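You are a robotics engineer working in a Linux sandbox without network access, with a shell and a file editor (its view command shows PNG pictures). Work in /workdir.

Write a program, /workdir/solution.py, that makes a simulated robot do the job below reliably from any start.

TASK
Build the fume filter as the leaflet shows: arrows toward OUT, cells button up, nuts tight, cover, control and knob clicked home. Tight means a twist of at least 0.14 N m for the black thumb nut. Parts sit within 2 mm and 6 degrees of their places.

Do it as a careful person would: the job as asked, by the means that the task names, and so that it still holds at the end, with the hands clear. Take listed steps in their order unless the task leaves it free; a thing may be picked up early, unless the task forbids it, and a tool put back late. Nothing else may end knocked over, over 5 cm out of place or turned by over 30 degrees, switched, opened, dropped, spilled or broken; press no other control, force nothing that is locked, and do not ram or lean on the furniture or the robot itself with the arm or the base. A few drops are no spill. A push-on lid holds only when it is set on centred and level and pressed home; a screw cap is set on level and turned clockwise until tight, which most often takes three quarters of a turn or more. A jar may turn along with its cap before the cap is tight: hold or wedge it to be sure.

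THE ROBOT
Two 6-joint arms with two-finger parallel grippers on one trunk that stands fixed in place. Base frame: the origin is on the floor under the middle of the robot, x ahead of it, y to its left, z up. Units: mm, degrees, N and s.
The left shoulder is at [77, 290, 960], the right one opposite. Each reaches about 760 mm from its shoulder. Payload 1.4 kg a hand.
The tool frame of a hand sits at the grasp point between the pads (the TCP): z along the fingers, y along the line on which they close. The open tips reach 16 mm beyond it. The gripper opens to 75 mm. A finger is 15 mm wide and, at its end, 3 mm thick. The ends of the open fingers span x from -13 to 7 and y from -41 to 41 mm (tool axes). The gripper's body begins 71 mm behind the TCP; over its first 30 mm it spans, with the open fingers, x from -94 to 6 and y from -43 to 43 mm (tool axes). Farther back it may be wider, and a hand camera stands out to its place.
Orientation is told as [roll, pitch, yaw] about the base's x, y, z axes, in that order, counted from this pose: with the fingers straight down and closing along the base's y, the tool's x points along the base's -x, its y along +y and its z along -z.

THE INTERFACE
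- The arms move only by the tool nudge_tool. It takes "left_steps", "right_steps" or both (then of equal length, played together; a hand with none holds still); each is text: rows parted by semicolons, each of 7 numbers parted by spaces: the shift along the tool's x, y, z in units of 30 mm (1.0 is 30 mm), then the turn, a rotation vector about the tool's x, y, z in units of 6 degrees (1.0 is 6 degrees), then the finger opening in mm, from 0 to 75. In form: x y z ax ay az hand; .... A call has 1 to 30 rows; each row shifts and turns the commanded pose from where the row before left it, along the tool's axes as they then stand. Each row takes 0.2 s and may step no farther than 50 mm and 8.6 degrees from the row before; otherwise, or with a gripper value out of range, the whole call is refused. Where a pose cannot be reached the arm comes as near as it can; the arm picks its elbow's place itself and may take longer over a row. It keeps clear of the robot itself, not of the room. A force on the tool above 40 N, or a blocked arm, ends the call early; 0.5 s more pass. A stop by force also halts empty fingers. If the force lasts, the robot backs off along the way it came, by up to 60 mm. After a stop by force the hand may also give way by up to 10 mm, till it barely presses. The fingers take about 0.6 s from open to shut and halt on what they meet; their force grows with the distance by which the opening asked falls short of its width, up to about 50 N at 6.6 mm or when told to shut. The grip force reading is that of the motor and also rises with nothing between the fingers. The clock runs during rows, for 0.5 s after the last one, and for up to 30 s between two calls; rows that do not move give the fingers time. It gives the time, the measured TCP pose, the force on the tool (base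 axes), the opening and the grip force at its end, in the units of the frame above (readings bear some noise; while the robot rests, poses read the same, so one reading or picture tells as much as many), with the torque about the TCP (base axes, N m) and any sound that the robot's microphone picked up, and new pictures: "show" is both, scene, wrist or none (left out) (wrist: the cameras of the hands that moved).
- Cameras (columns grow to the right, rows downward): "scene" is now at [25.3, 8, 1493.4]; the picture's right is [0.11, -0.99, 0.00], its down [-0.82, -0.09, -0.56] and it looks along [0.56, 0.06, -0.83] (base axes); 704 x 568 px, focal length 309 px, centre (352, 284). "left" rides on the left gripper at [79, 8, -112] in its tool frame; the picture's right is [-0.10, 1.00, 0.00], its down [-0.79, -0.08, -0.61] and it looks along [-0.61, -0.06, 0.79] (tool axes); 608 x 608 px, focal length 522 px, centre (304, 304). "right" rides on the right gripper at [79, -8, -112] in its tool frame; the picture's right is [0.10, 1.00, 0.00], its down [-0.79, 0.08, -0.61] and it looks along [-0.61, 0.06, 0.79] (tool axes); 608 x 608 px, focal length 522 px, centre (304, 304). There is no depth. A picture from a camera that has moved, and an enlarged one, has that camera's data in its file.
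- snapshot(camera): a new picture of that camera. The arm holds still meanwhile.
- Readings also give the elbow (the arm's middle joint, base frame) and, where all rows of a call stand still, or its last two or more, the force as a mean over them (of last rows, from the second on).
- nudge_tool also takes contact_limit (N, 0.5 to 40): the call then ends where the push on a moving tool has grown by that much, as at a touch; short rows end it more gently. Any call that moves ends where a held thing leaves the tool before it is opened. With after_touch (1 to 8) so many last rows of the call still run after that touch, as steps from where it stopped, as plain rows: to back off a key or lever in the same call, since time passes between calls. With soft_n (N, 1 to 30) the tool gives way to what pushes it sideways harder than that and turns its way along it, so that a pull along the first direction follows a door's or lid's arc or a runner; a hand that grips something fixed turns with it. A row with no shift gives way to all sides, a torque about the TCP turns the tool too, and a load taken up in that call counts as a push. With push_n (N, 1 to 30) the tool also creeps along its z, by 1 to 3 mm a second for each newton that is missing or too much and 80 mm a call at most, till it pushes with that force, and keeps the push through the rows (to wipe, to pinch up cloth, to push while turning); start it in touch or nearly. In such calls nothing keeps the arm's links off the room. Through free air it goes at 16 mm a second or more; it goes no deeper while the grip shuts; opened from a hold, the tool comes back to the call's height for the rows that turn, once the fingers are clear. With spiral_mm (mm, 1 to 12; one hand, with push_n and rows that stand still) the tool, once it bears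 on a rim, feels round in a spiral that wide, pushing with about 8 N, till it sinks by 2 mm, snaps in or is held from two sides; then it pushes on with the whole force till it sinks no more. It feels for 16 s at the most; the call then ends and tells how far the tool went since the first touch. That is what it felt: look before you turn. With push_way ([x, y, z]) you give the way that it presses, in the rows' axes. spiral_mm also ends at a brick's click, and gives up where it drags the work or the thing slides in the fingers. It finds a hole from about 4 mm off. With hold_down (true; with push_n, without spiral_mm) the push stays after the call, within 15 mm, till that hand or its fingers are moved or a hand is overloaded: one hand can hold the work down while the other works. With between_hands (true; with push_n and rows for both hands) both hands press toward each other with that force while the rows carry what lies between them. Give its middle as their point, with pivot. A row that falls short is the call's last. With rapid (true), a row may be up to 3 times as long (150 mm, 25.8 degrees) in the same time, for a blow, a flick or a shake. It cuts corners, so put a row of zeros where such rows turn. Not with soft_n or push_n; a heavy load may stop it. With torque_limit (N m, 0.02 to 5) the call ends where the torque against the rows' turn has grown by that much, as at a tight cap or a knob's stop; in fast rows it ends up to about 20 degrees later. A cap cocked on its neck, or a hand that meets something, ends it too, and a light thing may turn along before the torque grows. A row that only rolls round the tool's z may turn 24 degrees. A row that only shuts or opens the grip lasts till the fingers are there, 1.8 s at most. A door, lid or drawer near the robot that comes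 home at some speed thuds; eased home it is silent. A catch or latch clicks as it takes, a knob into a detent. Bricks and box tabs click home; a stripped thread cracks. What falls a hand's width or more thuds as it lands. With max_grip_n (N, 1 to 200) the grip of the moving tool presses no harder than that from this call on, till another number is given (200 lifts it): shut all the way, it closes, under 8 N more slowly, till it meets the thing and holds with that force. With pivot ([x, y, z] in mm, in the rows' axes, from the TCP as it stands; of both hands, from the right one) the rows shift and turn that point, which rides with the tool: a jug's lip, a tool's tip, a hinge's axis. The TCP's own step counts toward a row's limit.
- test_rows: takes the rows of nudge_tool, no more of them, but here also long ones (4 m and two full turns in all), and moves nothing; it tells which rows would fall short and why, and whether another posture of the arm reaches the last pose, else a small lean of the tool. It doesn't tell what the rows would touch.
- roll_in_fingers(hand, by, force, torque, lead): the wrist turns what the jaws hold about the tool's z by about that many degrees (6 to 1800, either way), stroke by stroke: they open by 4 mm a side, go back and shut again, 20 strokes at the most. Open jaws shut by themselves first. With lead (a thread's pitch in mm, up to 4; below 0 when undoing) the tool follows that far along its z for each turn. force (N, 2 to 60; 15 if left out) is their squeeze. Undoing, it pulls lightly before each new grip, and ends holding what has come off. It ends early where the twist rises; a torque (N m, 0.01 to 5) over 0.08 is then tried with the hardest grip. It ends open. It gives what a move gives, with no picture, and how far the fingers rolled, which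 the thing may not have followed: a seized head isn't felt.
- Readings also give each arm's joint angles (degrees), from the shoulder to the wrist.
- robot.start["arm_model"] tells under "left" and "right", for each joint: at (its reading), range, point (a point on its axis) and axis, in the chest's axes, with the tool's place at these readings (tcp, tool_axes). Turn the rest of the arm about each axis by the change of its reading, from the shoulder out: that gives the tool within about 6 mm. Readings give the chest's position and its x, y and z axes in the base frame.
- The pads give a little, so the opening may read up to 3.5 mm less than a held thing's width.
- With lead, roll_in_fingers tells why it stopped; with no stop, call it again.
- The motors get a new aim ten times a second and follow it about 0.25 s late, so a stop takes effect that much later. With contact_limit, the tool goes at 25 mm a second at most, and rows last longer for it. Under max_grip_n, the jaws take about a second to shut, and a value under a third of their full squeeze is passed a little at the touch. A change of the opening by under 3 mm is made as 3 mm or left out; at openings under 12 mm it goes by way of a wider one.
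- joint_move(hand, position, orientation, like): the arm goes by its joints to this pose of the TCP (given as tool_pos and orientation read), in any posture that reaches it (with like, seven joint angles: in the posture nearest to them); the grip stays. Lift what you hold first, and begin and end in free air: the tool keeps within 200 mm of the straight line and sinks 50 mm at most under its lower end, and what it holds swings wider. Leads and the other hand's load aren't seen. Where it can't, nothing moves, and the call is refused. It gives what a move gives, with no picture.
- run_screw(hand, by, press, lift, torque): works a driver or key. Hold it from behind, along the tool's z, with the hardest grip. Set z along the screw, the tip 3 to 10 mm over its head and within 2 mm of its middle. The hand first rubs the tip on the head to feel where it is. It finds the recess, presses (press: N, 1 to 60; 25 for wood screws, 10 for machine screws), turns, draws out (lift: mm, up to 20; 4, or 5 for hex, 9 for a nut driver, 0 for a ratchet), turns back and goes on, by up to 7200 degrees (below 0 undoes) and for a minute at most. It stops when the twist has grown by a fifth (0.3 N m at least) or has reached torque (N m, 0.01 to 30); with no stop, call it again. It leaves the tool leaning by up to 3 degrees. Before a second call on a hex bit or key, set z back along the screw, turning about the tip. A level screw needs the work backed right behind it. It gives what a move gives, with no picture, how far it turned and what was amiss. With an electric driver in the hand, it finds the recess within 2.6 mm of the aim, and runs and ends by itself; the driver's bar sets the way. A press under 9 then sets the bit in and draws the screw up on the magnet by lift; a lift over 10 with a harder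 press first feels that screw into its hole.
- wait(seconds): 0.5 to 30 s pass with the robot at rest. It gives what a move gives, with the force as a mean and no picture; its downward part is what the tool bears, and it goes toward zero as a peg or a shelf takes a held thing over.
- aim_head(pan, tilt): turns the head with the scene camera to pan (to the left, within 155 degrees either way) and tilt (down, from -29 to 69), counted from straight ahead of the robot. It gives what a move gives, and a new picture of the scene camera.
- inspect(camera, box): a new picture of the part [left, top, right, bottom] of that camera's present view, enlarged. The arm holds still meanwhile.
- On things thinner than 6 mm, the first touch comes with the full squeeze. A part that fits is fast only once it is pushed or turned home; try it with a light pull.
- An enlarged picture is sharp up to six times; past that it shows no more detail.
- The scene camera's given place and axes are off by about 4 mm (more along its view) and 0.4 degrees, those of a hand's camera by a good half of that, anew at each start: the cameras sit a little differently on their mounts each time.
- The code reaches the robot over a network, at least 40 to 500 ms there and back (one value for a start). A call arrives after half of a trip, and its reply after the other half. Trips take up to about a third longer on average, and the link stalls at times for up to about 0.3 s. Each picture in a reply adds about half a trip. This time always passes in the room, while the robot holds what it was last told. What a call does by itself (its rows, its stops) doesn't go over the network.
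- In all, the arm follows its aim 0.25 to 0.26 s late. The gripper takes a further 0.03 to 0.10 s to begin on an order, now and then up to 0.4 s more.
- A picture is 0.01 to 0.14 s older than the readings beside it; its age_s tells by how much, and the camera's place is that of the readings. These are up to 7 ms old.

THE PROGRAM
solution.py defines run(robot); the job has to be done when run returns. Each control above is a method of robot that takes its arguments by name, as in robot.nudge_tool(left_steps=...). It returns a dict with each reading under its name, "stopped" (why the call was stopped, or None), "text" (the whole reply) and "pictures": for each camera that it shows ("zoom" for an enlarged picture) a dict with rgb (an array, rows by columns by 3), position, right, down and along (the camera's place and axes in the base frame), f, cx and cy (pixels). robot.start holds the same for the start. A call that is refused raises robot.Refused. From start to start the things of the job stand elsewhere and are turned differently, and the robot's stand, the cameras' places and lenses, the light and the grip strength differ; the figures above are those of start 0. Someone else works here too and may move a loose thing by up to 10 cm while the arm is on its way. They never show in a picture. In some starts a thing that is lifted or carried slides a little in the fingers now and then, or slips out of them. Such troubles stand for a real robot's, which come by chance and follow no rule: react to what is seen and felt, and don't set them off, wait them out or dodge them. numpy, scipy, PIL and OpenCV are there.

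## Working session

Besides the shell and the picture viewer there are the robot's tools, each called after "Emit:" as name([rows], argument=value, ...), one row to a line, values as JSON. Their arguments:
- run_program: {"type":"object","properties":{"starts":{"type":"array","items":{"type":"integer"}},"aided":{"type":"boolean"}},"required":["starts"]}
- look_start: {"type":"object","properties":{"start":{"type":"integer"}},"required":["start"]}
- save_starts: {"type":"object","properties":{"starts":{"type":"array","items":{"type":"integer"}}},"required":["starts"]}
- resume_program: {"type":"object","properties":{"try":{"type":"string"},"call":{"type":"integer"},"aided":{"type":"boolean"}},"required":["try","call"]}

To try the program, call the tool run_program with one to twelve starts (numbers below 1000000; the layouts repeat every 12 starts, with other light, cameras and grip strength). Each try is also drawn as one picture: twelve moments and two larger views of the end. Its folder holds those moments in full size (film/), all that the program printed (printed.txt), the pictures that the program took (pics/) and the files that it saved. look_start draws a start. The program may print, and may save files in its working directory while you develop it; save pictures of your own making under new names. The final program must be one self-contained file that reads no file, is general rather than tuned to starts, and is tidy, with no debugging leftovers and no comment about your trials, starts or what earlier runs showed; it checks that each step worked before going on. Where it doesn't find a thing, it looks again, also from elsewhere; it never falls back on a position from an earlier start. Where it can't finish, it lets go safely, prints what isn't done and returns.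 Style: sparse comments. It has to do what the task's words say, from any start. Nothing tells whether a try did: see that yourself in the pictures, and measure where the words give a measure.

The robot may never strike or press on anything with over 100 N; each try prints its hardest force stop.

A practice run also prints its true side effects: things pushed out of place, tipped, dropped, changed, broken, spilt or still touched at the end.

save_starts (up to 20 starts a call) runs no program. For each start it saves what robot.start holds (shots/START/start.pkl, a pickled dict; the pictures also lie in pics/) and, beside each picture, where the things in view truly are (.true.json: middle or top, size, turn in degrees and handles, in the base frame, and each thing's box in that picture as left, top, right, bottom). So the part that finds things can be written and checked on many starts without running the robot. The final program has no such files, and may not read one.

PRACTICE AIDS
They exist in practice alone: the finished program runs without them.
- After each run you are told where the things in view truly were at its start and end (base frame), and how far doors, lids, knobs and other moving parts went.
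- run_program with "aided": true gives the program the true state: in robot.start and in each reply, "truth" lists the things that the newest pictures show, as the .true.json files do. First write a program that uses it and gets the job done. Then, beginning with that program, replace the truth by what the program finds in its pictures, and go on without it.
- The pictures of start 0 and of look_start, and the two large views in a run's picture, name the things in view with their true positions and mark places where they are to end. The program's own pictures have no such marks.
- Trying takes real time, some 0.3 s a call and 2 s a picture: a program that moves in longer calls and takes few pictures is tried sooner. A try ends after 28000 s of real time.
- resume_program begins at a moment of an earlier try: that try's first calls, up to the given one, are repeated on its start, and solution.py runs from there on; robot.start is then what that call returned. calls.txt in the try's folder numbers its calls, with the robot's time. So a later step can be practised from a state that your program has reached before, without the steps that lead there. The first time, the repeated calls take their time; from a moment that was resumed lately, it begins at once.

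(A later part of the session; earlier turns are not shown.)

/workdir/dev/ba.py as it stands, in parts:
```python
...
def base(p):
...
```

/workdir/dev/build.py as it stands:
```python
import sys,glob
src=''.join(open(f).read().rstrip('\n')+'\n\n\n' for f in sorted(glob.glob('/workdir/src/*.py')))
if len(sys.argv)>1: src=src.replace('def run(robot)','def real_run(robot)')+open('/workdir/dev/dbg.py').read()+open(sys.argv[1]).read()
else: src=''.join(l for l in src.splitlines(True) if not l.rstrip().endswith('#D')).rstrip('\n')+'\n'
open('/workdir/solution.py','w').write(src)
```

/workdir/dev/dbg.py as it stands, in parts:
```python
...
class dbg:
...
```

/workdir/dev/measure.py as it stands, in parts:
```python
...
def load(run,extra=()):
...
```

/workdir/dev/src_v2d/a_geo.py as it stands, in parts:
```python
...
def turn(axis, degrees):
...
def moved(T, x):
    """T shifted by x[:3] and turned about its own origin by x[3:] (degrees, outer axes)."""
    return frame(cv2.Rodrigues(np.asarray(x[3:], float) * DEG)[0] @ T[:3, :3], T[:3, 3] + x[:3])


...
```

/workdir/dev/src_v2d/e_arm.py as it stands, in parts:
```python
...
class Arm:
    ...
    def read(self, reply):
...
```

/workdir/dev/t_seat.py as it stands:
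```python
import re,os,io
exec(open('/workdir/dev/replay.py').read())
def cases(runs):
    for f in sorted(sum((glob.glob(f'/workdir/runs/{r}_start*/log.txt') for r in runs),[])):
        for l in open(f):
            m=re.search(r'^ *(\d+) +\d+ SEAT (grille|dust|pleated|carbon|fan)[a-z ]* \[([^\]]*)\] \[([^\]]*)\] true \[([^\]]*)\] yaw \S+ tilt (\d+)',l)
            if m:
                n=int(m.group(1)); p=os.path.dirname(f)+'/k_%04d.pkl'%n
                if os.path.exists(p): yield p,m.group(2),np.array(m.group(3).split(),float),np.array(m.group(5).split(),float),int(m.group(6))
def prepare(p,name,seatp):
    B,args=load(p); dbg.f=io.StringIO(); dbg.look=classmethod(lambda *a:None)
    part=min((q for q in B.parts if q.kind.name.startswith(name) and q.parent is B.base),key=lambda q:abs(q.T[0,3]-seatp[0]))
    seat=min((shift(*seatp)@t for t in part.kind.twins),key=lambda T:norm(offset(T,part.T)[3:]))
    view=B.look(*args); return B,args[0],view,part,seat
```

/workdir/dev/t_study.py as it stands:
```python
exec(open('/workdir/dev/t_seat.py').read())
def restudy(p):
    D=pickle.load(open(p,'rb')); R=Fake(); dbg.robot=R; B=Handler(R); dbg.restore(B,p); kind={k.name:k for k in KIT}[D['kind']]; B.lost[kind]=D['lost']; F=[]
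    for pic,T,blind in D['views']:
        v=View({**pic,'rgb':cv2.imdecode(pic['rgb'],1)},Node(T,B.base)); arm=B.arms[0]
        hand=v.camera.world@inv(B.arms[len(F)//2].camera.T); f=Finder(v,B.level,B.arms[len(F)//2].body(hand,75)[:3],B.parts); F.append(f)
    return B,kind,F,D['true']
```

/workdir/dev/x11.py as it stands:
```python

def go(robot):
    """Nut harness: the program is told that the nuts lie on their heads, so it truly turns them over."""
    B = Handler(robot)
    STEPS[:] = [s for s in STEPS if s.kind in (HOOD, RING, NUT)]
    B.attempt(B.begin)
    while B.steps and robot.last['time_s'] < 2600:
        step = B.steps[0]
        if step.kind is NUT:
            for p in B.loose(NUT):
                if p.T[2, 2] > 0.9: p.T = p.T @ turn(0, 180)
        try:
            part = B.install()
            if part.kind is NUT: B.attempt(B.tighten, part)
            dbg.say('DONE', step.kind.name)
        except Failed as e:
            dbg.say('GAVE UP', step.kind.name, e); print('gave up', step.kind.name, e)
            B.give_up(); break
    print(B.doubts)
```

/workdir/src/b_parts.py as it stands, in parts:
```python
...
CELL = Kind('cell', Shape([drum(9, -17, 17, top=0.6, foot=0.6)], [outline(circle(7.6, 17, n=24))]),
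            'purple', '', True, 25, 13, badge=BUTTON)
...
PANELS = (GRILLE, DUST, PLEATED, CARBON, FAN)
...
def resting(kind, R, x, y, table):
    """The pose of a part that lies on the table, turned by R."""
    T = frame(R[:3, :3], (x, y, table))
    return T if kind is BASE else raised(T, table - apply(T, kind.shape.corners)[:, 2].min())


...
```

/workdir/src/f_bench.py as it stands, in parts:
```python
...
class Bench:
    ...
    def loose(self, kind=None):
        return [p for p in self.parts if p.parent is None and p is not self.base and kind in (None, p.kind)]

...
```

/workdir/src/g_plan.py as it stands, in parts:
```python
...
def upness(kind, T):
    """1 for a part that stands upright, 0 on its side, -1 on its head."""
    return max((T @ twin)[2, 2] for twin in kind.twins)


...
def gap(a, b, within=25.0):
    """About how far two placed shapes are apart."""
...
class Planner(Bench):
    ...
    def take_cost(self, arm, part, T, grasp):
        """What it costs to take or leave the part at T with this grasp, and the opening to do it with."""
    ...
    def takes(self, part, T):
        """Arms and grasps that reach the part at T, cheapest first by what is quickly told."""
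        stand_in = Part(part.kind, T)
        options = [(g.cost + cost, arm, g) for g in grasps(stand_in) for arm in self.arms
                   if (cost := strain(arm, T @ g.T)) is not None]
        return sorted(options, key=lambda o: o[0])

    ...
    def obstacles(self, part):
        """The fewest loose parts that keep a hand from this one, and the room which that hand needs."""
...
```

```bash
cd /workdir; cat src/e_arm.py
```

```text
# ---------------------------------------------------------------- the arms

DOWN = np.diag([-1.0, 1.0, -1.0, 1.0])
TOOL = DOWN @ shift(44, 0, 166.3)
LIMITS = np.array([[-70, -30, 30, -80, 12, -112], [95, 100, 150, 84, 168, 112]])
TIP = 16
SAG, PLAY = np.array([0, 0.35, -0.2, 0.1, 0, 0]), np.array([0.4, 1.4, 0.65, 0.65, 0.7, 0.6])
STIFFNESS = np.array([80, 80, 80, 10, 10, 10]) * 1000 * DEG ** 2
# joint zeros, tool mount, stand, sag of the joints that bear weight, and what holds only near the last look
ERRORS = np.r_[[1.5] * 6, [2.0] * 3, [0.5] * 3, [6.0] * 3, [0.5] * 3, [1.5] * 4, [1.2] * 3, [0.3] * 3]


def finger_shape(s):
    cuts = ((TIP, -6, 3), (-13, -28, 7.5), (-34, -52, 16), (-44, -66, 20), (-65, -66, 20))
    return Shape([Solid([(x, s * y, z) for z, back, t in piece for x in (back, 7) for y in (0, t)], step=3)
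                  for piece in (cuts[:2], cuts[1:])])


def finger_outline(s):
    inner = [(4.5, 0, 15), (-4.9, 0, 15), (-11.5, 0, 8.2), (-20.4, 0, -2.8), (-27, 0, -13.8)]
    outer = [(6.5, s * y, z) for y, z in ((2, 15.2), (3.4, 8.2), (5.3, -2.8), (7.2, -12.8), (14.3, -29.8))]
    shape = finger_shape(s)
    shape.solids = []
    shape.edges = np.vstack([stroke(a, b, -UP, -UP, step=1.5) for line in (inner, outer)
                             for a, b in zip(line, line[1:])])
    return shape


FINGERS = [finger_shape(s) for s in (1, -1)]
PALM = Shape([block(101, 116, -85, -65, -43.5, step=6), block(68, 68, -200, -85, -44, step=6)])
CAMERA = Shape([block(44, 44, -32, -1, step=5)])


def links(sign, q):
    T, out = shift(60, 300 * sign, 960), []
    for step, axis, a in (((0, 0, 0), 2, -sign * q[0]), ((20, 0, 0), 1, q[1]), ((0, 0, 264), 1, q[2] - 90),
                          ((245, 0, 60), 1, q[3] - 90), ((0, 0, -74), 0, sign * (q[4] - 90)),
                          ((0, 0, 0), 2, sign * q[5])):
        T = T @ shift(*step) @ turn(axis, a)
        out.append(T)
    return out


def forward(sign, q):
    return links(sign, q)[-1] @ TOOL


def backward(sign, T):
    """Joint angles for a tool pose, with the elbow stretched where it is out of reach."""
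    W = T @ inv(TOOL)
    w = W[:3, 3] - (60, 300 * sign, 960)
    swing = bearing(w)
    M = turn(2, -swing) @ W
    pitch = np.arctan2(M[0, 2], M[2, 2])
    x, z = np.hypot(*w[:2]) - 20 + 74 * np.sin(pitch), w[2] + 74 * np.cos(pitch)
    fore = np.hypot(245, 60)
    bend = np.arccos(np.clip((x * x + z * z - 264 ** 2 - fore ** 2) / (2 * 264 * fore), -1, 1))
    shoulder = np.arctan2(x, z) - np.arctan2(fore * np.sin(bend), 264 + fore * np.cos(bend))
    elbow = bend + np.arctan2(60, 245)
    return np.array([-sign * swing * DEG, shoulder, elbow, pitch + np.pi - shoulder - elbow,
                     np.pi / 2 - sign * np.arcsin(np.clip(M[1, 2], -1, 1)),
                     sign * np.arctan2(M[1, 0], M[1, 1])]) / DEG


def jacobian(sign, q, point):
    """Shift of the point (mm) and turn (degrees) for a degree of each joint."""
    frames = links(sign, q)
    axes = np.array([s * T[:3, k] for T, k, s in zip(frames, (2, 1, 1, 1, 0, 2), (-sign, 1, 1, 1, sign, sign))])
    return np.r_[DEG * np.cross(axes, point - np.array([T[:3, 3] for T in frames])).T, axes.T]


def within(q, margin=0):
    return ((q > LIMITS[0] + margin) & (q < LIMITS[1] - margin)).all()


class Arm:
    """Poses given to an arm are true ones: it learns how its readings err and how its joints lag."""

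    def __init__(self, robot, side):
        self.robot, self.side, self.sign = robot, side, 1 if side == 'left' else -1
        self.hand = Node(np.eye(4), None, PALM, 2)
        self.fingers = [Node(np.eye(4), self.hand, shape, 1) for shape in FINGERS]
        self.error, self.doubt, self.last_look = np.zeros(len(ERRORS)), np.diag(ERRORS ** 2), np.zeros(6)
        self.landings = [(np.zeros(6), np.zeros(6))] * 4
        self.load, self.held, self.origin, self.slipped = None, 0, None, False
        self.force, self.sounds, self.twists, self.parked = 200, '', [0.09] * 3, False
        self.read(robot.start)
        self.aim, self.opening = self.reading, min(self.gap, 75)
        self.camera = Node(inv(self.reading) @ camera_frame(robot.start['pictures'][side]), self.hand, CAMERA)

    # what the readings mean

    @property
    def clicked(self):
        return 'snap' in self.sounds

    def read(self, reply):
        self.reply, self.gap = reply, reply[self.side + '_opening']
        R = Rotation.from_euler('xyz', reply[self.side + '_orientation'], degrees=True).as_matrix()
        self.reading = frame(R, reply[self.side + '_tool_pos']) @ DOWN
        self.q = backward(self.sign, self.reading)
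        self.hand.T = self.pose(self.q)
        for s, finger in zip((1, -1), self.fingers):
            finger.T = shift(0, s * self.gap / 2, 0)

    def nearness(self, q):
        return np.exp(-(norm(q - self.last_look) / 40) ** 2)

    def error_map(self, q, near):
        T = forward(self.sign, q)
        J = jacobian(self.sign, q, T[:3, 3])
        stand = np.eye(6)
        stand[:3, 3:] = DEG * np.cross(np.eye(3), T[:3, 3] - (450, 0, 800)).T
        weight = -jacobian(self.sign, q, apply(T, (-30, 0, -110)))[2] / (DEG * np.array([1, 400, 250, 100, 100, 1]))
        return np.c_[J, np.kron(np.eye(2), T[:3, :3]), stand, (J * weight)[:, 1:5], near * np.eye(6)]

    def misreading(self, q):
        return self.error_map(q, self.nearness(q)) @ self.error

    def pose(self, q):
        return moved(forward(self.sign, q), self.misreading(q))

    def joints(self, T, rounds=2):
        q = backward(self.sign, T)
        for _ in range(rounds):
            q = backward(self.sign, moved(T, -self.misreading(q)))
        return q

    def expect(self):
        """The covariance of the hand's pose before a look from here."""
        keep = np.r_[np.ones(len(ERRORS) - 6), [0.97 * self.nearness(self.q)] * 6]
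        self.error, self.last_look = self.error * keep, self.q
        self.doubt = self.doubt * np.outer(keep, keep) + np.diag((1 - keep ** 2) * ERRORS ** 2)
        self.hand.T = self.pose(self.q)
        H = self.error_map(self.q, 1)
        return H @ self.doubt @ H.T

    def learn(self, covariance):
        """Takes the hand's pose as a look has just measured it."""
        H = self.error_map(self.q, 1)
        S = H @ self.doubt @ H.T
        gain = self.doubt @ H.T @ np.linalg.inv(S)
        self.error = self.error + gain @ (offset(self.reading, self.hand.T) - H @ self.error)
        self.doubt = self.doubt - gain @ (S - covariance) @ gain.T

    def view(self, around=None, width=0):
        """A picture of the hand camera; enlarged, if a point and a width in mm are given."""
        if around is None:
            reply = self.robot.snapshot(camera=self.side)
            picture = reply['pictures'][self.side]
            self.wide = View(picture, self.camera)
        else:
            u, depth = self.wide.project(around)
            half = np.clip(width / 2 * self.wide.f / depth, 55, 300)
            u = np.clip(u, half, self.wide.size - half)
            reply = self.robot.inspect(camera=self.side, box=np.r_[u - half, u + half].tolist())
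            picture = reply['pictures']['zoom']
        self.sounds += str(reply.get('heard', ''))
        return self.wide if around is None else View(picture, self.camera)

    def wake(self):
        """Measures how the camera sits on the hand."""
        self.relax()
        self.grip(75)
        reply = self.call('nudge_tool', show='wrist', **{self.side + '_steps': '0 0 0 0 0 0 75'})
        picture = reply['pictures'][self.side]
        self.camera.T = told = inv(self.reading) @ camera_frame(picture)
        view = View(picture, self.camera)
        edges = [Node(f.T, self.hand, finger_outline(s)) for s, f in zip((1, -1), self.fingers)]
        samples = [view.normals(e, view.contour(e, [])) for e in edges]
        miss, _ = view.best_shift(np.vstack([s[1] for s in samples]), np.vstack([s[2] for s in samples]), 28)
        self.camera.T = told @ shift(*(-miss * 140 / view.f), 0)
        fit([view], edges, {self.camera: [2] * 3 + [0.2] * 3}, [], (1.5, 1.5, 1, 0.7, 0.5, 0.4), {self.camera: told})

    # the hand's room

    def body(self, T=None, opening=None):
        """The hand's pieces; at another pose and opening, if given."""
        if T is None:
            return self.fingers + [self.hand]
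        return [Node(T @ shift(0, s * opening / 2, 0), shape=f) for s, f in zip((1, -1), FINGERS)] + [
            Node(T, shape=PALM), Node(T @ self.camera.T, shape=CAMERA)]

    def lowest(self, T):
        pieces = self.body(T, self.gap) + ([Node(T @ self.load.T, shape=self.load.shape)] if self.load else [])
        return min(apply(n.T, n.shape.corners)[:, 2].min() for n in pieces)

    def leaning(self, T, elbow=34):
        """Joint angles for T, with the hand leant outward as far as the reach demands."""
        q = self.joints(T)
        T = moved(T, -self.misreading(q))
        axis = np.r_[0, 0, 0, -links(self.sign, q)[0][:3, 1]]
        low, high = 0, 45
        while (q[2] < elbow or q[3] > LIMITS[1, 3] or low) and high - low > 0.02:
            q = backward(self.sign, moved(T, axis * (lean := (low + high) / 2)))
            low, high = (lean, high) if q[2] < elbow or q[3] > LIMITS[1, 3] else (max(low, 1e-6), lean)
        return q

    # moving

    def call(self, name, **arguments):
        reply = getattr(self.robot, name)(**arguments)
        self.read(reply)
        self.sounds += str(reply.get('heard', ''))
        self.slipped = bool(self.load) and (self.slipped or 'left the tool' in str(reply['stopped'])
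                                            or self.gap < self.held - 3)
        if reply['stopped'] or name == 'joint_move':
            self.aim = self.reading
        return reply

    def send(self, aims, **options):
        """Plays commanded poses as rows."""
        rows, last = [], self.aim
        for T in aims:
            x = offset(last, T)
            n = int(max(norm(x[:3]) / 45, norm(x[3:]) / 8)) + 1
            for k in range(n):
                A = moved(last, x * k / n)[:3, :3]
                rows.append((moved(last, x * (k + 1) / n), np.r_[x[:3] @ A / 30, x[3:] @ A / 6] / n))
            last = T
        for i in range(0, len(rows), 30):
            text = '; '.join(' '.join(f'{v:.5f}' for v in (*row, self.opening)) for _, row in rows[i:i + 30])
            self.aim = rows[i:i + 30][-1][0]
            if stop := self.call('nudge_tool', **{self.side + '_steps': text}, **options)['stopped']:
                raise Changed(stop)

    def lag(self, q, way):
        """Where the joints come to rest beside their command, after moving that way."""
        weights = np.array([np.exp(-(norm(q - at) / 25) ** 2) + 0.04 for at, _ in self.landings])
        return SAG - way * PLAY + weights @ np.array([miss for _, miss in self.landings]) / weights.sum()

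    def leads(self, start, path, way, pace=5):
        """Commands that take the joints from start along the path; they jump the play where a joint turns back."""
        aims = []
        for q in path:
            step = q - start
            if (turned := np.sign(step) * (abs(step) > 0.06)).tolist() != way.tolist():
                way = turned
                aims.append(start - self.lag(start, way))
            n = int(abs(step).max() / pace) + 1
            aims += [start + step * (k + 1) / n - self.lag(q, way) for k in range(n)]
            start = q
        return aims

    def follow(self, aims, **options):
        self.send([forward(self.sign, q) for q in aims + aims[-1:] * 2], **options)

    def glide(self, path, pace=5, **options):
        self.follow(self.leads(self.q, path, np.full(6, np.nan), pace), **options)

    def line(self, T, pace=8, **options):
        start, elbow = self.hand.T, min(self.q[2] - 0.5, self.joints(T)[2] - 0.5, 34)
        x = offset(start, T)
        n = int(max(norm(x[:3]) / pace, norm(x[3:]) / 4)) + 1
        self.glide([self.leaning(moved(start, x * (k + 1) / n), max(elbow, 26)) for k in range(n)], **options)

    def rise(self, h):
        self.line(raised(self.hand.T, h), 12)

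    def travel(self, T, floor, near=0):
        """Goes over to T with nothing of the hand or its load lower than floor on the way."""
        def aloft(A):
            return raised(A, max(floor - self.lowest(A), 0))

        if (h := floor - self.lowest(self.hand.T)) > 4:
            self.rise(h)
        self.relax()
        start, end = self.q, self.leaning(aloft(T))
        n = int(abs(end - start).max() / 14) + 1
        if abs(end - start).max() > near:
            self.glide([self.leaning(aloft(self.pose(start + (end - start) * (k + 1) / n))) for k in range(n)], 7)

    def come_down(self, T, drop):
        """Comes straight down on T. Each joint first takes up its play, so that it lands the same each time."""
        n = int(np.ceil(drop / 8))
        elbow = np.clip(self.joints(T)[2] - 3, 26, 34)
        path = np.array([self.leaning(raised(T, drop * k / n), elbow) for k in range(n, -1, -1)])
        way = np.array([-1, 1, 1 if path[-1, 2] > path[-2, 2] else -1, -1, -1, -1])
        start = path[0] - 2 * way
        aims = self.leads(self.q, [start], np.zeros(6)) + [q - self.lag(path[-1], way) for q in (start, *path)]
        self.follow(aims)
        self.call('wait', seconds=0.5)  # the joints creep a little after a move
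        self.landings.append((self.q, np.clip(self.q - aims[-1] - SAG + way * PLAY, -1.5, 1.5)))

    def sink(self, h):
        """Carries a descent on by h, with the joints lagging as they do now."""
        n = int(abs(h) / 8) + 1
        lead = backward(self.sign, self.aim) - self.q
        self.follow([self.joints(raised(self.hand.T, -h * (k + 1) / n)) + lead for k in range(n)])

    def push(self):
        """The downward push that the hand reads, with the joints' friction."""
        return self.reply.get(self.side + '_mean force', self.reply[self.side + '_wrist_force'])[2]

    def sink_to(self, z, slack, force=10):
        """Sinks to that height, pressing only lightly on what is in the way. Tells whether it got there."""
        short, free = 0, self.push()
        while (h := self.hand.T[2, 3] - z) > slack and short < 7 and self.push() < free + force:
            step = min(h + min(short, 3), 14)
            self.sink(step)
            short += max(self.hand.T[2, 3] - z - h + step, 0.3)
        return h <= slack

    def pressing(self, q, force):
        """How far the command has to lie beside q for the fingertips to press straight down."""
        return -force * jacobian(self.sign, q, apply(forward(self.sign, q), (0, 0, TIP)))[2] / STIFFNESS

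    def bear(self, q, point, force):
        """Presses straight down at the point, from the joint angles q."""
        lead = -force * jacobian(self.sign, q, point - self.hand.T[:3, 3] + self.reading[:3, 3])[2] / STIFFNESS
        start, end = backward(self.sign, self.aim), q + lead - SAG + PLAY * np.tanh(lead)
        self.follow([start + (end - start) * k / 3 for k in (1, 2, 3)])

    def upright(self, centre, roll):
        """The hand pointing straight down, rolled against the way that the arm stretches."""
        return shift(*centre) @ turn(2, bearing(centre - (60, 300 * self.sign, 0)) + roll) @ DOWN

    def roll(self):
        return wrap(bearing(self.hand.T[:3, 0]) - bearing(self.upright(self.hand.T[:3, 3], 0)[:3, 0]))

    def unwind(self, centre, to):
        """Rolls the open hand back about its TCP."""
        rolls = np.linspace(self.roll(), to, int(abs(to - self.roll()) / 7.9) + 2)[1:]
        self.glide([self.joints(self.upright(centre, a)) for a in rolls], 9)

    def twist(self):
        """The clockwise twist that the hand gives, beyond the wrist's own friction."""
        readings, idle = [self.reply[self.side + '_ft_torque'][2]], np.median(self.twists)
        if readings[0] > idle + 0.05:
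            readings += [self.call('wait', seconds=0.5)[self.side + '_ft_torque'][2] for _ in range(3)]
        self.twists.append(np.mean(readings))
        return self.twists[-1] - idle

    def wring(self, centre, end, torque, loaded):
        """Rolls clockwise to the end or up to the torque, by small steps once the twist rises. It presses down
        meanwhile, so that the work does not turn along. Returns the greatest twist and the angle rolled."""
        start, roll, most, small = self.roll(), self.roll(), 0, 0
        while roll > end and most < torque and small < 7:
            loaded = loaded or most > 0.07
            rolls = [roll - 4.5] if loaded else np.linspace(roll, max(roll - 27, end), 5)[1:]
            aims = [self.joints(self.upright(centre, a)) for a in rolls]
            self.follow([q - SAG + self.pressing(q, 18 if loaded else 11) for q in aims])
            roll, most, small = rolls[-1], max(most, self.twist()), small + loaded
            dbg.say('  wring', roll, self.twists[-1], most, backward(self.sign, self.aim)[5] - self.q[5], self.hand.T[:3, 3] - centre, self.gap) if most > 0.05 or roll <= end else None  #D
        self.relax()
        return most, start - roll

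    def press(self, point, most, clicks):
        """Presses down ever harder, till it clicks or the hand slides off."""
        def bear(force):
            try:
                self.bear(self.q, point(), force)
            except Changed:  # a part that gives way all at once can set off the force stop
                if self.slipped:
                    raise

        start = self.hand.T
        for force in np.linspace(5, most, int(np.ceil(most / 5))):
            bear(force)
            dbg.say('   press', force, offset(start, self.hand.T)[:3], self.reply.get(self.side + '_mean force'))  #D
            if clicks and self.clicked or norm(offset(start, self.hand.T)[:2]) > 3 + 0.25 * force:
                break
        bear(0)

    def seek(self, width, force=8):
        """Feels round for the hole that the load belongs in."""
        self.call('nudge_tool', push_n=force, spiral_mm=width, push_way=(-self.hand.T[2, :3]).tolist(),
                  **{self.side + '_steps': f'0 0 0 0 0 0 {self.opening}'})
        self.relax()

    def relax(self):
        """Brings the command into line with the readings."""
        try:
            self.call('joint_move', hand=self.side, position=self.reply[self.side + '_tool_pos'],
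                      orientation=self.reply[self.side + '_orientation'])
        except self.robot.Refused:
            self.send([self.reading])

    def grip(self, opening, force=None):
        self.opening = float(np.clip(opening, 0, 75))
        self.force = force or self.force
        self.send([self.aim], max_grip_n=self.force)
        self.send([self.aim] * 2)

    def park(self, floor):
        self.travel(shift(250, 80 + 420 * self.sign, 960) @ turn(2, 10 + 20 * self.sign) @ DOWN, floor)
        self.parked = True
```

```bash
cd /workdir; cat > dev/t_skew.py <<'EOF'
exec(open('/workdir/dev/t_study.py').read())
rng=np.random.default_rng(int(sys.argv[1])); out=[]
recs=[sorted(glob.glob(d+'/k_*.pkl')) for d in sorted(glob.glob('/workdir/runs/05[2-6]_start*'))]
t0=time.time()
while time.time()-t0<float(sys.argv[2]):
    r=recs[rng.integers(len(recs))]
    if len(r)<30: continue
    try: B,args=load(r[rng.integers(15,min(len(r),120))])
    except Exception as e: continue
    dbg.f=io.StringIO()
    if any(a.load for a in B.arms) or B.base.T[0,3]>470: continue
    c=[p for p in B.loose() if p.kind in PANELS+(CELL,) and upness(p.kind,p.T)>.9]
    if not c: continue
    p=c[rng.integers(len(c))]; xy=p.T[:2,3]+rng.normal(0,25,2)
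    p.T=resting(p.kind,turn(2,rng.uniform(0,360))@turn(1,90),*xy,B.level)
    if min(gap(p,q) for q in B.parts if q is not p)<1: continue
    def takeable(): return any(B.take_cost(a,p,p.world,g) for _,a,g in B.takes(p,p.world)[:60])
    if takeable(): res='ok'
    elif B.obstacles(p)[0]: res='unblock'
    else:
        real=p.T; res='NONE'
        for yaw in (12,-12,24,-24,36,-36):
            p.T=moved(real,np.r_[[0]*5,yaw])
            if takeable() or B.obstacles(p)[0]: res='skew%d'%abs(yaw); break
        print(p.kind.name,xy.round(),res,flush=True)
    out.append(res)
import collections; print(collections.Counter(out))
EOF
python dev/t_skew.py 0 150 > /tmp/r0.txt 2>&1 & python dev/t_skew.py 1 150 > /tmp/r1.txt 2>&1; wait; tail -25 /tmp/r0.txt /tmp/r1.txt 2>/dev/null || (tail -n 25 /tmp/r0.txt; tail -n 25 /tmp/r1.txt)
```

```text
grille [704. 130.] skew12
grille [717. 114.] skew36
fan [712. 133.] skew12
grille [729. 243.] skew12
grille [707. 260.] skew12
grille [764. 219.] NONE
grille [761. 267.] NONE
grille [724. 254.] skew12
grille [706. 133.] skew12
grille [744. 232.] skew24
Counter({'ok': 422, 'unblock': 25, 'skew12': 6, 'NONE': 2, 'skew36': 1, 'skew24': 1})
grille [710. 165.] skew12
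grille [761. 260.] NONE
grille [747. 244.] skew12
grille [728. 119.] skew24
grille [715.  54.] NONE
grille [701.  93.] skew12
grille [713. 143.] skew12
grille [737. 260.] skew12
carbon cartridge [693. 164.] skew12
grille [751. 191.] NONE
grille [722. 165.] skew12
Counter({'ok': 438, 'unblock': 24, 'skew12': 7, 'NONE': 3, 'skew24': 1})
```

```bash
cd /workdir; python dev/build.py dev/x11.py
```

```text
(no output)
```

Emit:
run_program(starts=[215,218], aided=true)

```text
start 215: the program ran to its end; ended at 1654 s after 1039 calls; force stops 0; side effects: none; picture: runs/057_start215/film.png
truly, at the start (base frame, mm): filter base middle [549.0, 42.0, 780.0], turned -100.0 degrees; filter grille middle [384.0, 236.0, 765.0], turned -52.0 degrees; dust filter middle [458.0, 254.0, 765.0], turned -90.0 degrees; pleated filter middle [556.0, 356.0, 765.0], turned -94.0 degrees; carbon cartridge middle [579.0, 277.0, 765.0], turned -102.0 degrees; carbon cartridge middle [516.0, 173.0, 765.0], turned -93.0 degrees; filter fan middle [646.0, 162.0, 765.0], turned -114.0 degrees; filter grille middle [691.0, 238.0, 765.0], turned -84.0 degrees; filter hood middle [647.0, -264.0, 764.0], turned -122.0 degrees; battery cell middle [435.0, 32.0, 758.0], turned -80.0 degrees; damper ring middle [503.0, -179.0, 744.0], turned -74.0 degrees; battery cell middle [448.0, 163.0, 758.0], turned -110.0 degrees; black thumb nut middle [535.0, -266.0, 747.0], turned -85.0 degrees; black thumb nut middle [493.0, -276.0, 747.0], turned -73.0 degrees; cell cover middle [418.0, -332.0, 752.0], turned -54.0 degrees; speed control middle [458.0, -195.0, 755.0], turned -86.0 degrees
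truly, at the end (base frame, mm): filter base middle [423.0, -57.0, 780.0], turned -137.0 degrees; filter grille middle [384.0, 236.0, 765.0], turned -52.0 degrees; dust filter middle [458.0, 254.0, 765.0], turned -90.0 degrees; pleated filter middle [556.0, 356.0, 765.0], turned -94.0 degrees; carbon cartridge middle [579.0, 277.0, 765.0], turned -102.0 degrees; carbon cartridge middle [516.0, 173.0, 765.0], turned -93.0 degrees; filter fan middle [646.0, 162.0, 765.0], turned -114.0 degrees; filter grille middle [691.0, 238.0, 765.0], turned -84.0 degrees; filter hood middle [431.0, -65.0, 790.0], turned -138.0 degrees; damper ring middle [402.0, -33.0, 805.0], turned -38.0 degrees; battery cell middle [416.0, 120.0, 758.0], turned -20.0 degrees; damper ring middle [460.0, -95.0, 805.0], turned -58.0 degrees; battery cell middle [448.0, 163.0, 758.0], turned -110.0 degrees; black thumb nut middle [402.0, -33.0, 815.0], turned -17.0 degrees; black thumb nut middle [459.0, -95.0, 815.0], turned -1.0 degrees; speed control middle [458.0, -195.0, 755.0], turned -86.0 degrees
[]

start 218: the program ran to its end; ended at 3541 s after 1844 calls; force stops 0; side effects: none; picture: runs/057_start218/film.png
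truly, at the start (base frame, mm): filter base middle [559.0, 47.0, 780.0], turned -99.0 degrees; filter grille middle [500.0, 342.0, 765.0], turned -66.0 degrees; dust filter middle [570.0, 190.0, 765.0], turned -121.0 degrees; pleated filter middle [601.0, 322.0, 765.0], turned -121.0 degrees; carbon cartridge middle [391.0, 270.0, 765.0], turned -58.0 degrees; carbon cartridge middle [669.0, 209.0, 765.0], turned -75.0 degrees; filter fan middle [560.0, 258.0, 765.0], turned -56.0 degrees; filter grille middle [650.0, 163.0, 765.0], turned -103.0 degrees; filter hood middle [621.0, -162.0, 764.0], turned -96.0 degrees; damper ring middle [520.0, -99.0, 744.0], turned -92.0 degrees; battery cell middle [386.0, 54.0, 758.0], turned -75.0 degrees; damper ring middle [517.0, -172.0, 744.0], turned -114.0 degrees; battery cell middle [401.0, 99.0, 758.0], turned -72.0 degrees; black thumb nut middle [643.0, -320.0, 747.0], turned -113.0 degrees; cell cover middle [444.0, -223.0, 752.0], turned -106.0 degrees; speed control middle [435.0, -79.0, 755.0], turned -82.0 degrees
truly, at the end (base frame, mm): filter base middle [425.0, -58.0, 780.0], turned -133.0 degrees; filter grille middle [500.0, 342.0, 765.0], turned -66.0 degrees; dust filter middle [570.0, 190.0, 765.0], turned -121.0 degrees; pleated filter middle [601.0, 322.0, 765.0], turned -121.0 degrees; carbon cartridge middle [391.0, 270.0, 765.0], turned -58.0 degrees; carbon cartridge middle [669.0, 209.0, 765.0], turned -75.0 degrees; filter fan middle [560.0, 258.0, 765.0], turned -56.0 degrees; filter grille middle [650.0, 163.0, 765.0], turned -103.0 degrees; filter hood middle [432.0, -64.0, 790.0], turned -133.0 degrees; damper ring middle [463.0, -94.0, 805.0], turned -132.0 degrees; battery cell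 middle [386.0, 54.0, 758.0], turned -75.0 degrees; damper ring middle [402.0, -36.0, 805.0], turned -96.0 degrees; battery cell middle [401.0, 99.0, 758.0], turned -72.0 degrees; black thumb nut middle [463.0, -93.0, 815.0], turned 152.0 degrees; black thumb nut middle [517.0, -320.0, 746.0], turned -51.0 degrees; cell cover middle [444.0, -223.0, 752.0], turned -106.0 degrees
gave up thumb nut the thumb nut does not go in
[]
```

```bash
cd /workdir; for s in 215 218; do echo == $s; awk '/DONE damper ring/{n++} n>=2' runs/057_start$s/log.txt | grep "stage\|fetch\|SEAT\|CHANGED\|studied\|DONE\|GAVE\|NOT\| down\|stall\|seek\|press\|make way\|aside" | cut -c1-165 | head -75; done
```

```text
== 215
 315   468 DONE damper ring
 315   468 stage thumb nut [ 530.5 -269.1  752.4] right 12.06 22.07 36.02
 351   531 stage thumb nut [ 488.  -280.1  752.4] right 13.31 22.07 36.01
 359   548 CHANGED the thumb nut is not where it was
 368   557 fetch thumb nut [ 492.9 -374.   752.4] right 0.81 22.07 0.01
 406   617    down [-0.5 -0.   0.   0.4 -0.2  0.1] [-0.2  1.6  0.4 -0.7 -0.6 -0.5] [0.28, -0.12, 1.53]
 407   619    press 5.00 [-0.2  0.2 -1.2] [0.18, 0.28, 7.86]
 414   626 SEAT thumb nut [ 0.  52.  80.6] [ 0.  -0.  -0.1 -0.1  0.2 -0. ] true [ 0.  52.3 81. ] yaw 143.00 tilt 0 [814.0, 827.0] real 501
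 627   973 SEAT thumb nut [ 0.  52.  75.2] [ 0.  0.  0.  0.  0. -0.] true [ 0.5 52.3 75. ] yaw 136.00 tilt 0 [809.0, 822.0] real 974
 627   973 DONE thumb nut
 627   973 stage thumb nut [ 535.  -215.7  756.9] right 13.12 22.07 30.00
 665  1035 fetch thumb nut [ 526.3 -217.7  752.4] right 1.12 22.07 0.00
 689  1072    down [ 0.7 -0.   0.1  0.9 -0.5  0.3] [-0.1  1.3  0.9 -0.8 -0.6 -0.5] [0.01, 0.12, 2.27]
 690  1073    press 5.00 [-1.4 -0.9 -6.2] [-2.41, -2.08, 4.37]
 697  1081 SEAT thumb nut [  0.  -32.   80.6] [ 2.  -0.1 -0.6 -0.  -0.  -0. ] true [ -0.2 -31.8  75. ] yaw 54.00 tilt 180 [809.0, 822.0] real 1060
 697  1081 NOT HOME thumb nut
 719  1119   studied thumb nut 0.65 [  0.4 -32.5  74.4] [-0. -0. -1.]
 719  1119 stage thumb nut [  0.4 -32.5  74.4] left 11.12 22.07 33.95
 766  1196 stage thumb nut [440.9 327.5 756.9] left 8.13 22.07 30.00
 798  1248 fetch thumb nut [437.4 327.1 752.4] left 2.28 22.07 0.00
 824  1293    down [-1.8  0.4 -0.8  0.4 -0.3 -0.4] [-0.2  1.3  0.4 -0.6 -0.8 -0.4] [-0.61, 0.03, 2.07]
 825  1295    press 5.00 [-0.2  0.5 -1.1] [1.44, -1.39, 7.59]
 832  1302 SEAT thumb nut [  0.  -32.   80.6] [ 0.  -0.2  0.3 -0.   0.1  0. ] true [ -1.  -31.9  81. ] yaw 128.00 tilt 0 [814.0, 827.0] real 1239
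1039  1654 SEAT thumb nut [  0.  -32.   75.2] [ 0.  0.  0.  0. -0.  0.] true [ -1.  -31.9  75. ] yaw 120.00 tilt 0 [809.0, 822.0] real 1778
1039  1654 DONE thumb nut
== 218
 297   492 DONE damper ring
 297   492 stage thumb nut [ 643.  -320.2  743. ] right 13.17 22.07 36.00
 335   563 stage thumb nut [ 593.5 -244.2  747.6] right 10.86 13.00 20.00
 368   629 stage thumb nut [ 514.2 -169.7  747.6] right 5.98 22.07 20.00
 404   700 fetch thumb nut [ 504.8 -172.   743. ] right 1.10 22.07 0.00
 438   758    down [-0.6 -0.9 -3.8 -0.7 -1.   0.1] [-0.1  1.1  0.5 -0.7 -0.6 -0.3] [-0.58, -0.07, 1.76]
 439   760    press 5.00 [-0.3 -0.7 -3.6] [-0.99, -0.16, 6.48]
 446   769 SEAT thumb nut [ 0.  52.  80.6] [ 1.  -2.3 -0.9  0.  -0.1 -0. ] true [ 0.9 50.9 75. ] yaw 282.00 tilt 180 [809.0, 822.0] real 612
 446   769 NOT HOME thumb nut
 454   776 stage thumb nut [ 504.6 -108.4  747.6] right 12.13 22.07 10.00
 457   796 CHANGED the thumb nut is not where it was
 528   927 stage thumb nut [ 553.4 -316.3  743. ] right 13.23 22.07 36.01
 570  1022 stage thumb nut [ 560.8 -190.1  747.6] right 9.33 13.00 20.00
 603  1098 stage thumb nut [ 514.7 -321.3  747.6] right 5.62 22.07 20.00
 634  1164 fetch thumb nut [ 510.1 -321.1  743. ] right 0.78 22.07 0.00
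 667  1219    stall [ 1.   0.6  6.   0.4 -0.6  0. ] [ 0.1  2.1  2.  -2.8  0.1 -0.1] [3.06, 0.58, 8.05]
 669  1237    seek [ 1.6  0.3  6.5  2.5  0.1 -0.2] [0. 0. 0. 0. 0. 0.] None
 671  1240    down [ 2.1  0.7  5.7  2.6  0.1 -0.2] [ 0.   0.8  2.  -2.7  0.1  0. ] [4.46, 1.54, 7.01]
 685  1259    stall [-1.1  2.3  5.5  0.4 -0.9  0. ] [ 0.1  2.6  1.6 -2.8  0.5 -0.1] [3.92, 1.01, 9.68]
 687  1276    seek [-0.4  1.3  6.7  1.8  0.   0. ] [0. 0. 0. 0. 0. 0.] None
 689  1279    down [ 0.   1.8  5.6  1.8 -0.1  0. ] [-0.   0.9  1.8 -2.6 -0.  -0. ] [2.79, 0.82, 6.57]
 711  1312    stall [-1.9  1.7  5.5  0.7 -1.1  0.2] [ 0.2  2.7  1.8 -2.9  0.5 -0. ] [1.97, -0.44, 9.97]
 713  1330    seek [-1.5  0.9  7.3  1.2 -0.6  0. ] [0. 0. 0. 0. 0. 0.] None
 714  1331    down [-1.2  1.1  7.1  1.3 -0.6  0.1] [-0.   0.3  1.2 -1.4  0.   0.1] [4.15, 1.35, 4.11]
 714  1331 CHANGED the thumb nut does not go in
 739  1367 fetch thumb nut [ 514.6 -318.4  743. ] right 0.94 22.07 0.00
 764  1410    stall [-1.4  0.6  5.7  0.1 -0.8  0.1] [ 0.1  2.7  1.7 -3.2 -0.1 -0.2] [1.04, -0.1, 8.89]
 766  1428    seek [-1.7  1.7  6.5  0.9  0.3 -0.2] [0. 0. 0. 0. 0. 0.] None
 768  1431    down [-1.6  2.   5.8  1.   0.2 -0.2] [ 0.   0.9  1.8 -2.7  0.1  0. ] [5.12, 1.27, 7.81]
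 778  1443    stall [-1.1  1.5  5.6  0.2 -0.6  0.2] [ 0.1  2.5  1.8 -2.8  0.3 -0.2] [4.39, 0.62, 10.44]
 780  1461    seek [-0.9  0.9  7.1  0.5  0.3  0.1] [0. 0. 0. 0. 0. 0.] None
 782  1464    down [-0.5  1.5  6.   0.8  0.2  0.1] [ 0.1  1.   1.8 -2.6  0.2  0. ] [6.1, 1.55, 8.4]
 792  1477    stall [-0.   1.   5.7  0.1 -0.9 -0.1] [ 0.1  2.5  1.9 -2.9  0.  -0.3] [2.39, -0.05, 8.8]
 794  1494    seek [-0.1  0.8  7.   0.6 -0.   0.1] [0. 0. 0. 0. 0. 0.] None
 796  1497    down [ 0.1  1.3  6.1  0.9 -0.2 -0.1] [ 0.1  1.1  1.6 -2.5  0.2 -0. ] [5.71, 1.3, 8.34]
 796  1497 CHANGED the thumb nut does not go in
 819  1530 fetch thumb nut [ 518.3 -320.9  743. ] right 1.04 22.07 0.00
 842  1572    stall [ 0.1  1.5  5.3  0.3 -0.4 -0.6] [ 0.   2.5  1.6 -2.6  0.2 -0.4] [5.03, 1.21, 10.68]
 844  1590    seek [ 0.4  1.5  6.5  1.   0.3 -0.6] [0. 0. 0. 0. 0. 0.] None
 846  1593    down [ 0.7  1.6  5.3  1.1  0.2 -0.6] [ 0.1  0.9  1.8 -2.6  0.1  0.1] [5.63, 2.03, 7.9]
 856  1606    stall [-0.9  1.7  5.5  0.2 -0.8  0.4] [ 0.   2.2  2.2 -3.1  0.3 -0.2] [3.58, 0.78, 10.11]
 858  1624    seek [-0.4  1.1  6.9  0.8 -0.4  0.6] [0. 0. 0. 0. 0. 0.] None
 860  1627    down [-0.2  1.6  6.   0.9 -0.5  0.5] [ 0.   1.   1.8 -2.6  0.1 -0.1] [5.58, 1.58, 8.71]
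 870  1640    stall [-0.4  0.3  5.6  0.5 -0.7 -0.1] [ 0.1  2.5  2.  -2.9  0.4 -0.1] [5.57, 1.05, 10.94]
 872  1658    seek [-0.  -0.2  7.2  0.8 -0.2 -0.1] [0. 0. 0. 0. 0. 0.] None
 874  1661    down [ 0.4  0.1  6.4  0.9 -0.4 -0.1] [ 0.   1.1  1.8 -2.7  0.1  0. ] [4.5, 0.84, 7.73]
 874  1661 CHANGED the thumb nut does not go in
 898  1695 fetch thumb nut [ 515.1 -320.6  743. ] right 0.96 22.07 0.00
 948  1786    stall [-0.8  0.6  6.2  0.7 -0.6 -0.1] [ 0.2  2.6  1.2 -2.2  0.5 -0. ] [5.32, 1.29, 10.41]
 950  1804    seek [-1.4  0.2  4.7  2.1 -0.2 -0.7] [0. 0. 0. 0. 0. 0.] None
 952  1807    stall [-0.9  0.4  4.1  2.2 -0.3 -0.7] [ 0.   0.7  1.5 -2.1  0.1  0. ] [3.55, 1.04, 5.5]
 954  1825    seek [-0.6  0.3  4.3  2.8 -0.  -0.5] [0. 0. 0. 0. 0. 0.] None
 956  1828    down [-0.4  0.4  3.8  2.8 -0.  -0.6] [ 0.   0.6  1.4 -2.   0.  -0.1] [5.21, 1.54, 6.25]
 976  1855    stall [ 0.1  1.4  5.8  0.9 -0.7 -0.1] [ 0.3  2.5  1.6 -2.6  0.7 -0.1] [6.06, 1.0, 10.7]
 978  1873    seek [-0.2  0.8  6.8  1.6  0.3 -0.1] [0. 0. 0. 0. 0. 0.] None
 980  1876    down [ 0.2  1.2  6.2  1.9  0.1 -0.1] [ 0.1  1.1  1.6 -2.4  0.3  0.1] [6.3, 1.86, 7.96]
1017  1929    stall [ 0.6  0.7  7.2  0.3 -0.7 -0.2] [-0.   1.8  1.1 -1.4 -0.3 -0.5] [3.05, 0.75, 6.12]
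1019  1947    seek [ 0.2  0.8  7.9  1.7  0.7 -0.1] [0. 0. 0. 0. 0. 0.] None
1020  1948    down [ 1.   0.9  7.5  1.8  0.6 -0.2] [ 0.1  0.2  1.3 -1.4  0.1 -0. ] [4.09, 1.09, 3.58]
1020  1948 CHANGED the thumb nut does not go in
1104  2105 fetch thumb nut [ 511.5 -318.6  743. ] right 0.84 22.07 0.00
1133  2156    stall [ 0.7  1.   5.1  0.1 -0.7 -0.4] [-0.1  2.   1.9 -2.6 -0.1 -0.2] [4.2, 0.93, 9.38]
1135  2174    seek [ 0.3  1.3  4.7  1.4 -0.3 -0.9] [0. 0. 0. 0. 0. 0.] None
1137  2177    down [ 0.5  1.3  4.1  1.5 -0.4 -0.9] [ 0.1  0.8  1.4 -2.   0.1  0.1] [5.37, 1.34, 6.86]
1161  2210    stall [-0.4  0.1  5.9  1.  -0.7  0. ] [ 0.3  3.   1.3 -2.6  0.6  0. ] [4.83, 0.88, 10.84]
1163  2228    seek [ 0.1 -0.6  7.1  1.3  0.1 -0.1] [0. 0. 0. 0. 0. 0.] None
1165  2231    down [ 0.  -0.   6.2  1.4  0.  -0.1] [-0.   1.   1.9 -2.8  0.1 -0. ] [5.93, 1.3, 8.62]
1175  2244    stall [-1.6  1.4  5.8  1.1 -0.6  0.2] [ 0.2  2.8  1.5 -2.6  0.7 -0.1] [5.37, 0.94, 11.15]
1177  2262    seek [-1.3  1.1  7.6  1.8  0.2  0.1] [0. 0. 0. 0. 0. 0.] None
1178  2263    down [-0.9  1.1  7.3  1.9  0.1  0.1] [ 0.1  0.4  1.  -1.3  0.1  0. ] [2.13, 0.65, 3.81]
1178  2263 CHANGED the thumb nut does not go in
1202  2297 fetch thumb nut [ 515.5 -320.   743. ] right 0.98 22.07 0.00
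1221  2332    stall [ 0.2  1.3  5.4  0.4 -0.8 -0.1] [ 0.1  2.3  1.8 -2.9  0.5 -0.1] [4.16, 0.94, 10.35]
1223  2350    seek [ 0.9  0.6  6.5  1.2 -0.5  0. ] [0. 0. 0. 0. 0. 0.] None
1225  2353    down [ 1.1  0.5  5.5  1.3 -0.6  0. ] [ 0.   1.   1.6 -2.5 -0.   0. ] [5.87, 1.82, 8.05]
```

```bash
cd /workdir; sed -n '/^ *446 /,/^ *528 /p' runs/057_start218/log.txt | grep -v " settle\| landed" | cut -c1-200 | head -60; grep "survey level\|STUDY\|studied\|DONE\|GAVE" runs/057_start218/log.txt | tail -40 | cut -c1-160
```

```text
 446   769   look r [-0.  -0.1 -0.4  0.   0.1 -0. ] base:0.89 hood:0.83 cell:0.93 knob:0.88 damp:0.85 thum:0.98 thum:0.60[ 1.  -2.3 -0.9  0.  -0.1 -0. ]
 446   769    sits 0.87 [ 0.3 -0.1 -6.9  0.1  0.  -0. ] 0.77
 446   769 SEAT thumb nut [ 0.  52.  80.6] [ 1.  -2.3 -0.9  0.  -0.1 -0. ] true [ 0.9 50.9 75. ] yaw 282.00 tilt 180 [809.0, 822.0] real 612
 446   769 NOT HOME thumb nut
 453   776   base? 0 0.68 [ 1.1 -0.7 -0.1  0.2  0.  -0.1]
 454   776   refound thumb nut [ 504.2 -108.3  747.6] [-1. -0.  0.] 1.21 (array([ 504.6, -108.4,  747.6]), array([-1.,  0., -0.]), 1.26)
 454   776 survey level 736.53 missing [] real 622
 454   776 stage thumb nut [ 504.6 -108.4  747.6] right 12.13 22.07 10.00
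 457   796   look r [ 0.1  0.2 -0.5  0.3  0.  -0. ] base:0.66 hood:0.80 damp:0.37 thum:0.16[ -8.2 -10.9   0.   -0.    0.    0.4]
 457   796 CHANGED the thumb nut is not where it was
 464   803   base? 0 0.71 [ 0.   0.4 -0.   0.1  0.   0.2]
 465   803   refound thumb nut [ 504.2 -108.3  747.6] [-1. -0.  0.] 1.22 (array([ 504.5, -108.5,  747.6]), array([-1.,  0., -0.]), 1.24)
 466   803 audit [('dampe', 0.48, 36.0)]
 466   803 look around damper ring
 469   813   look l [-1.4  2.6  1.7  0.8  0.1  0.1] base:0.68 hood:0.61 dust:0.90 cell:0.74 cell:0.79 damp:0.90 gril:0.76[ 0.3 -0.3  0.   0.   0.   2.1]
 472   817   look l [ 1.3  1.2  1.5  0.1 -0.4  0. ] base:0.66 hood:0.64 cell:0.70 cell:0.66 damp:0.90
 475   824   look l [-0.2  1.8 -0.5  0.  -0.   0.1] base:0.86 hood:0.92 dust:0.87 carb:0.94 cell:0.79 cell:0.92 fan:0.68 gril:0.99
 480   833   look r [ 1.3 -0.4  0.8  0.4  0.   0. ] base:0.56 hood:0.61 cell:0.97 knob:0.98 spee:0.78 thum:0.94 thum:0.20[-5.   2.5  0.   0.  -0.   1.2]
 483   838   look r [-0.9  0.7  1.3  0.3 -0.2  0. ] base:0.77 hood:0.76 cell:0.85 knob:0.92 damp:0.54 spee:0.78 thum:0.96[ 2.  -1.4 -0.   0.   0.  -0. ] thum:0.20[ 1.2  2.1  0.  -0.   0.  10.2]
 486   844   look r [ 0.1 -1.5  0.8  0.1 -0.3 -0.1] base:0.60 hood:0.56 cell:0.97 knob:0.92 damp:0.78 damp:0.53 thum:0.20[ 2.8  3.1  0.   0.   0.  -0.9]
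 491   854   look l [ 3.9  2.2  1.   0.4 -0.3  0.2] plea:0.74 carb:0.86 fan:0.93 gril:0.72
 494   859   look l [ 1.4  1.3  0.  -0.5  0.2  0.1] plea:0.79 dust:0.77 carb:0.87 fan:0.70 gril:0.85
 497   865   look l [ 0.4 -0.1 -0.9 -0.3 -0.1  0. ] plea:0.70 carb:0.76 fan:0.77 gril:0.64
 500   872   look l [-1.5  1.  -1.3 -0.2  0.2  0. ] base:0.86 dust:0.91 carb:0.92 gril:0.72
 503   876   look l [-0.1  0.9  0.   0.3  0.3  0. ] base:0.67 hood:0.70 thum:0.16[ 0.6 -6.7  0.  -0.   0.  -2.8]
 506   883   look l [-1.5 -1.1 -1.4  0.3  0.2  0.1] dust:0.80 carb:0.85 fan:0.80[ 1.6  1.3  0.  -0.   0.   0.2] gril:0.89
 511   895   look r [-0.8 -1.  -0.3 -0.1  0.1 -0. ] base:0.96[ 2.8  0.2  0.   0.  -0.  -0.1] thum:0.92[ 1.8  1.3 -0.  -0.   0.   0.6] thum:0.17[-2.3  1.9  0.   0.  -0.   2.6]
 514   900   look r [-1.   0.6  0.   0.2  0.  -0.1] cell:0.99 knob:0.91 spee:0.91 thum:0.83
 517   906   look r [-0.7 -0.6 -1.9 -0.2 -0.3  0. ] base:0.82 hood:0.52 cell:0.93[ 2.1  0.3  0.  -0.  -0.  -0.2] damp:0.53 thum:0.17[-2.9  7.4  0.   0.  -0.   6.2]
 522   916   look l [-0.4 -0.8 -1.2 -0.1 -0.2  0. ] plea:0.74[1.5 1.6 0.  0.  0.  1. ] dust:0.78 carb:0.78 fan:0.76 gril:0.80 gril:0.86
 525   920   look l [-0.2  0.8 -1.8 -0.  -0.1  0.2] plea:0.83 dust:0.88 carb:0.86 carb:0.87 fan:0.67 gril:0.76 gril:0.91
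 528   927   look l [ 0.9 -0.1 -1.1  0.1  0.4 -0. ] plea:0.80 fan:0.70 gril:0.67
  16    18 survey level 736.53 missing [] real 19
 214   360 DONE hood
 252   425 DONE damper ring
 297   492 DONE damper ring
 454   776 survey level 736.53 missing [] real 622
 528   927 survey level 736.53 missing [] real 728
 739  1367 survey level 736.53 missing [] real 1269
 819  1530 survey level 736.53 missing [] real 1590
 898  1695 survey level 736.53 missing [] real 1877
1104  2105 survey level 736.53 missing [] real 2404
1202  2297 survey level 736.53 missing [] real 2712
1355  2602 survey level 736.53 missing [] real 3119
1535  2949 survey level 736.53 missing [] real 3521
1680  3234 survey level 736.53 missing [] real 3977
1825  3507 GAVE UP thumb nut the thumb nut does not go in
```

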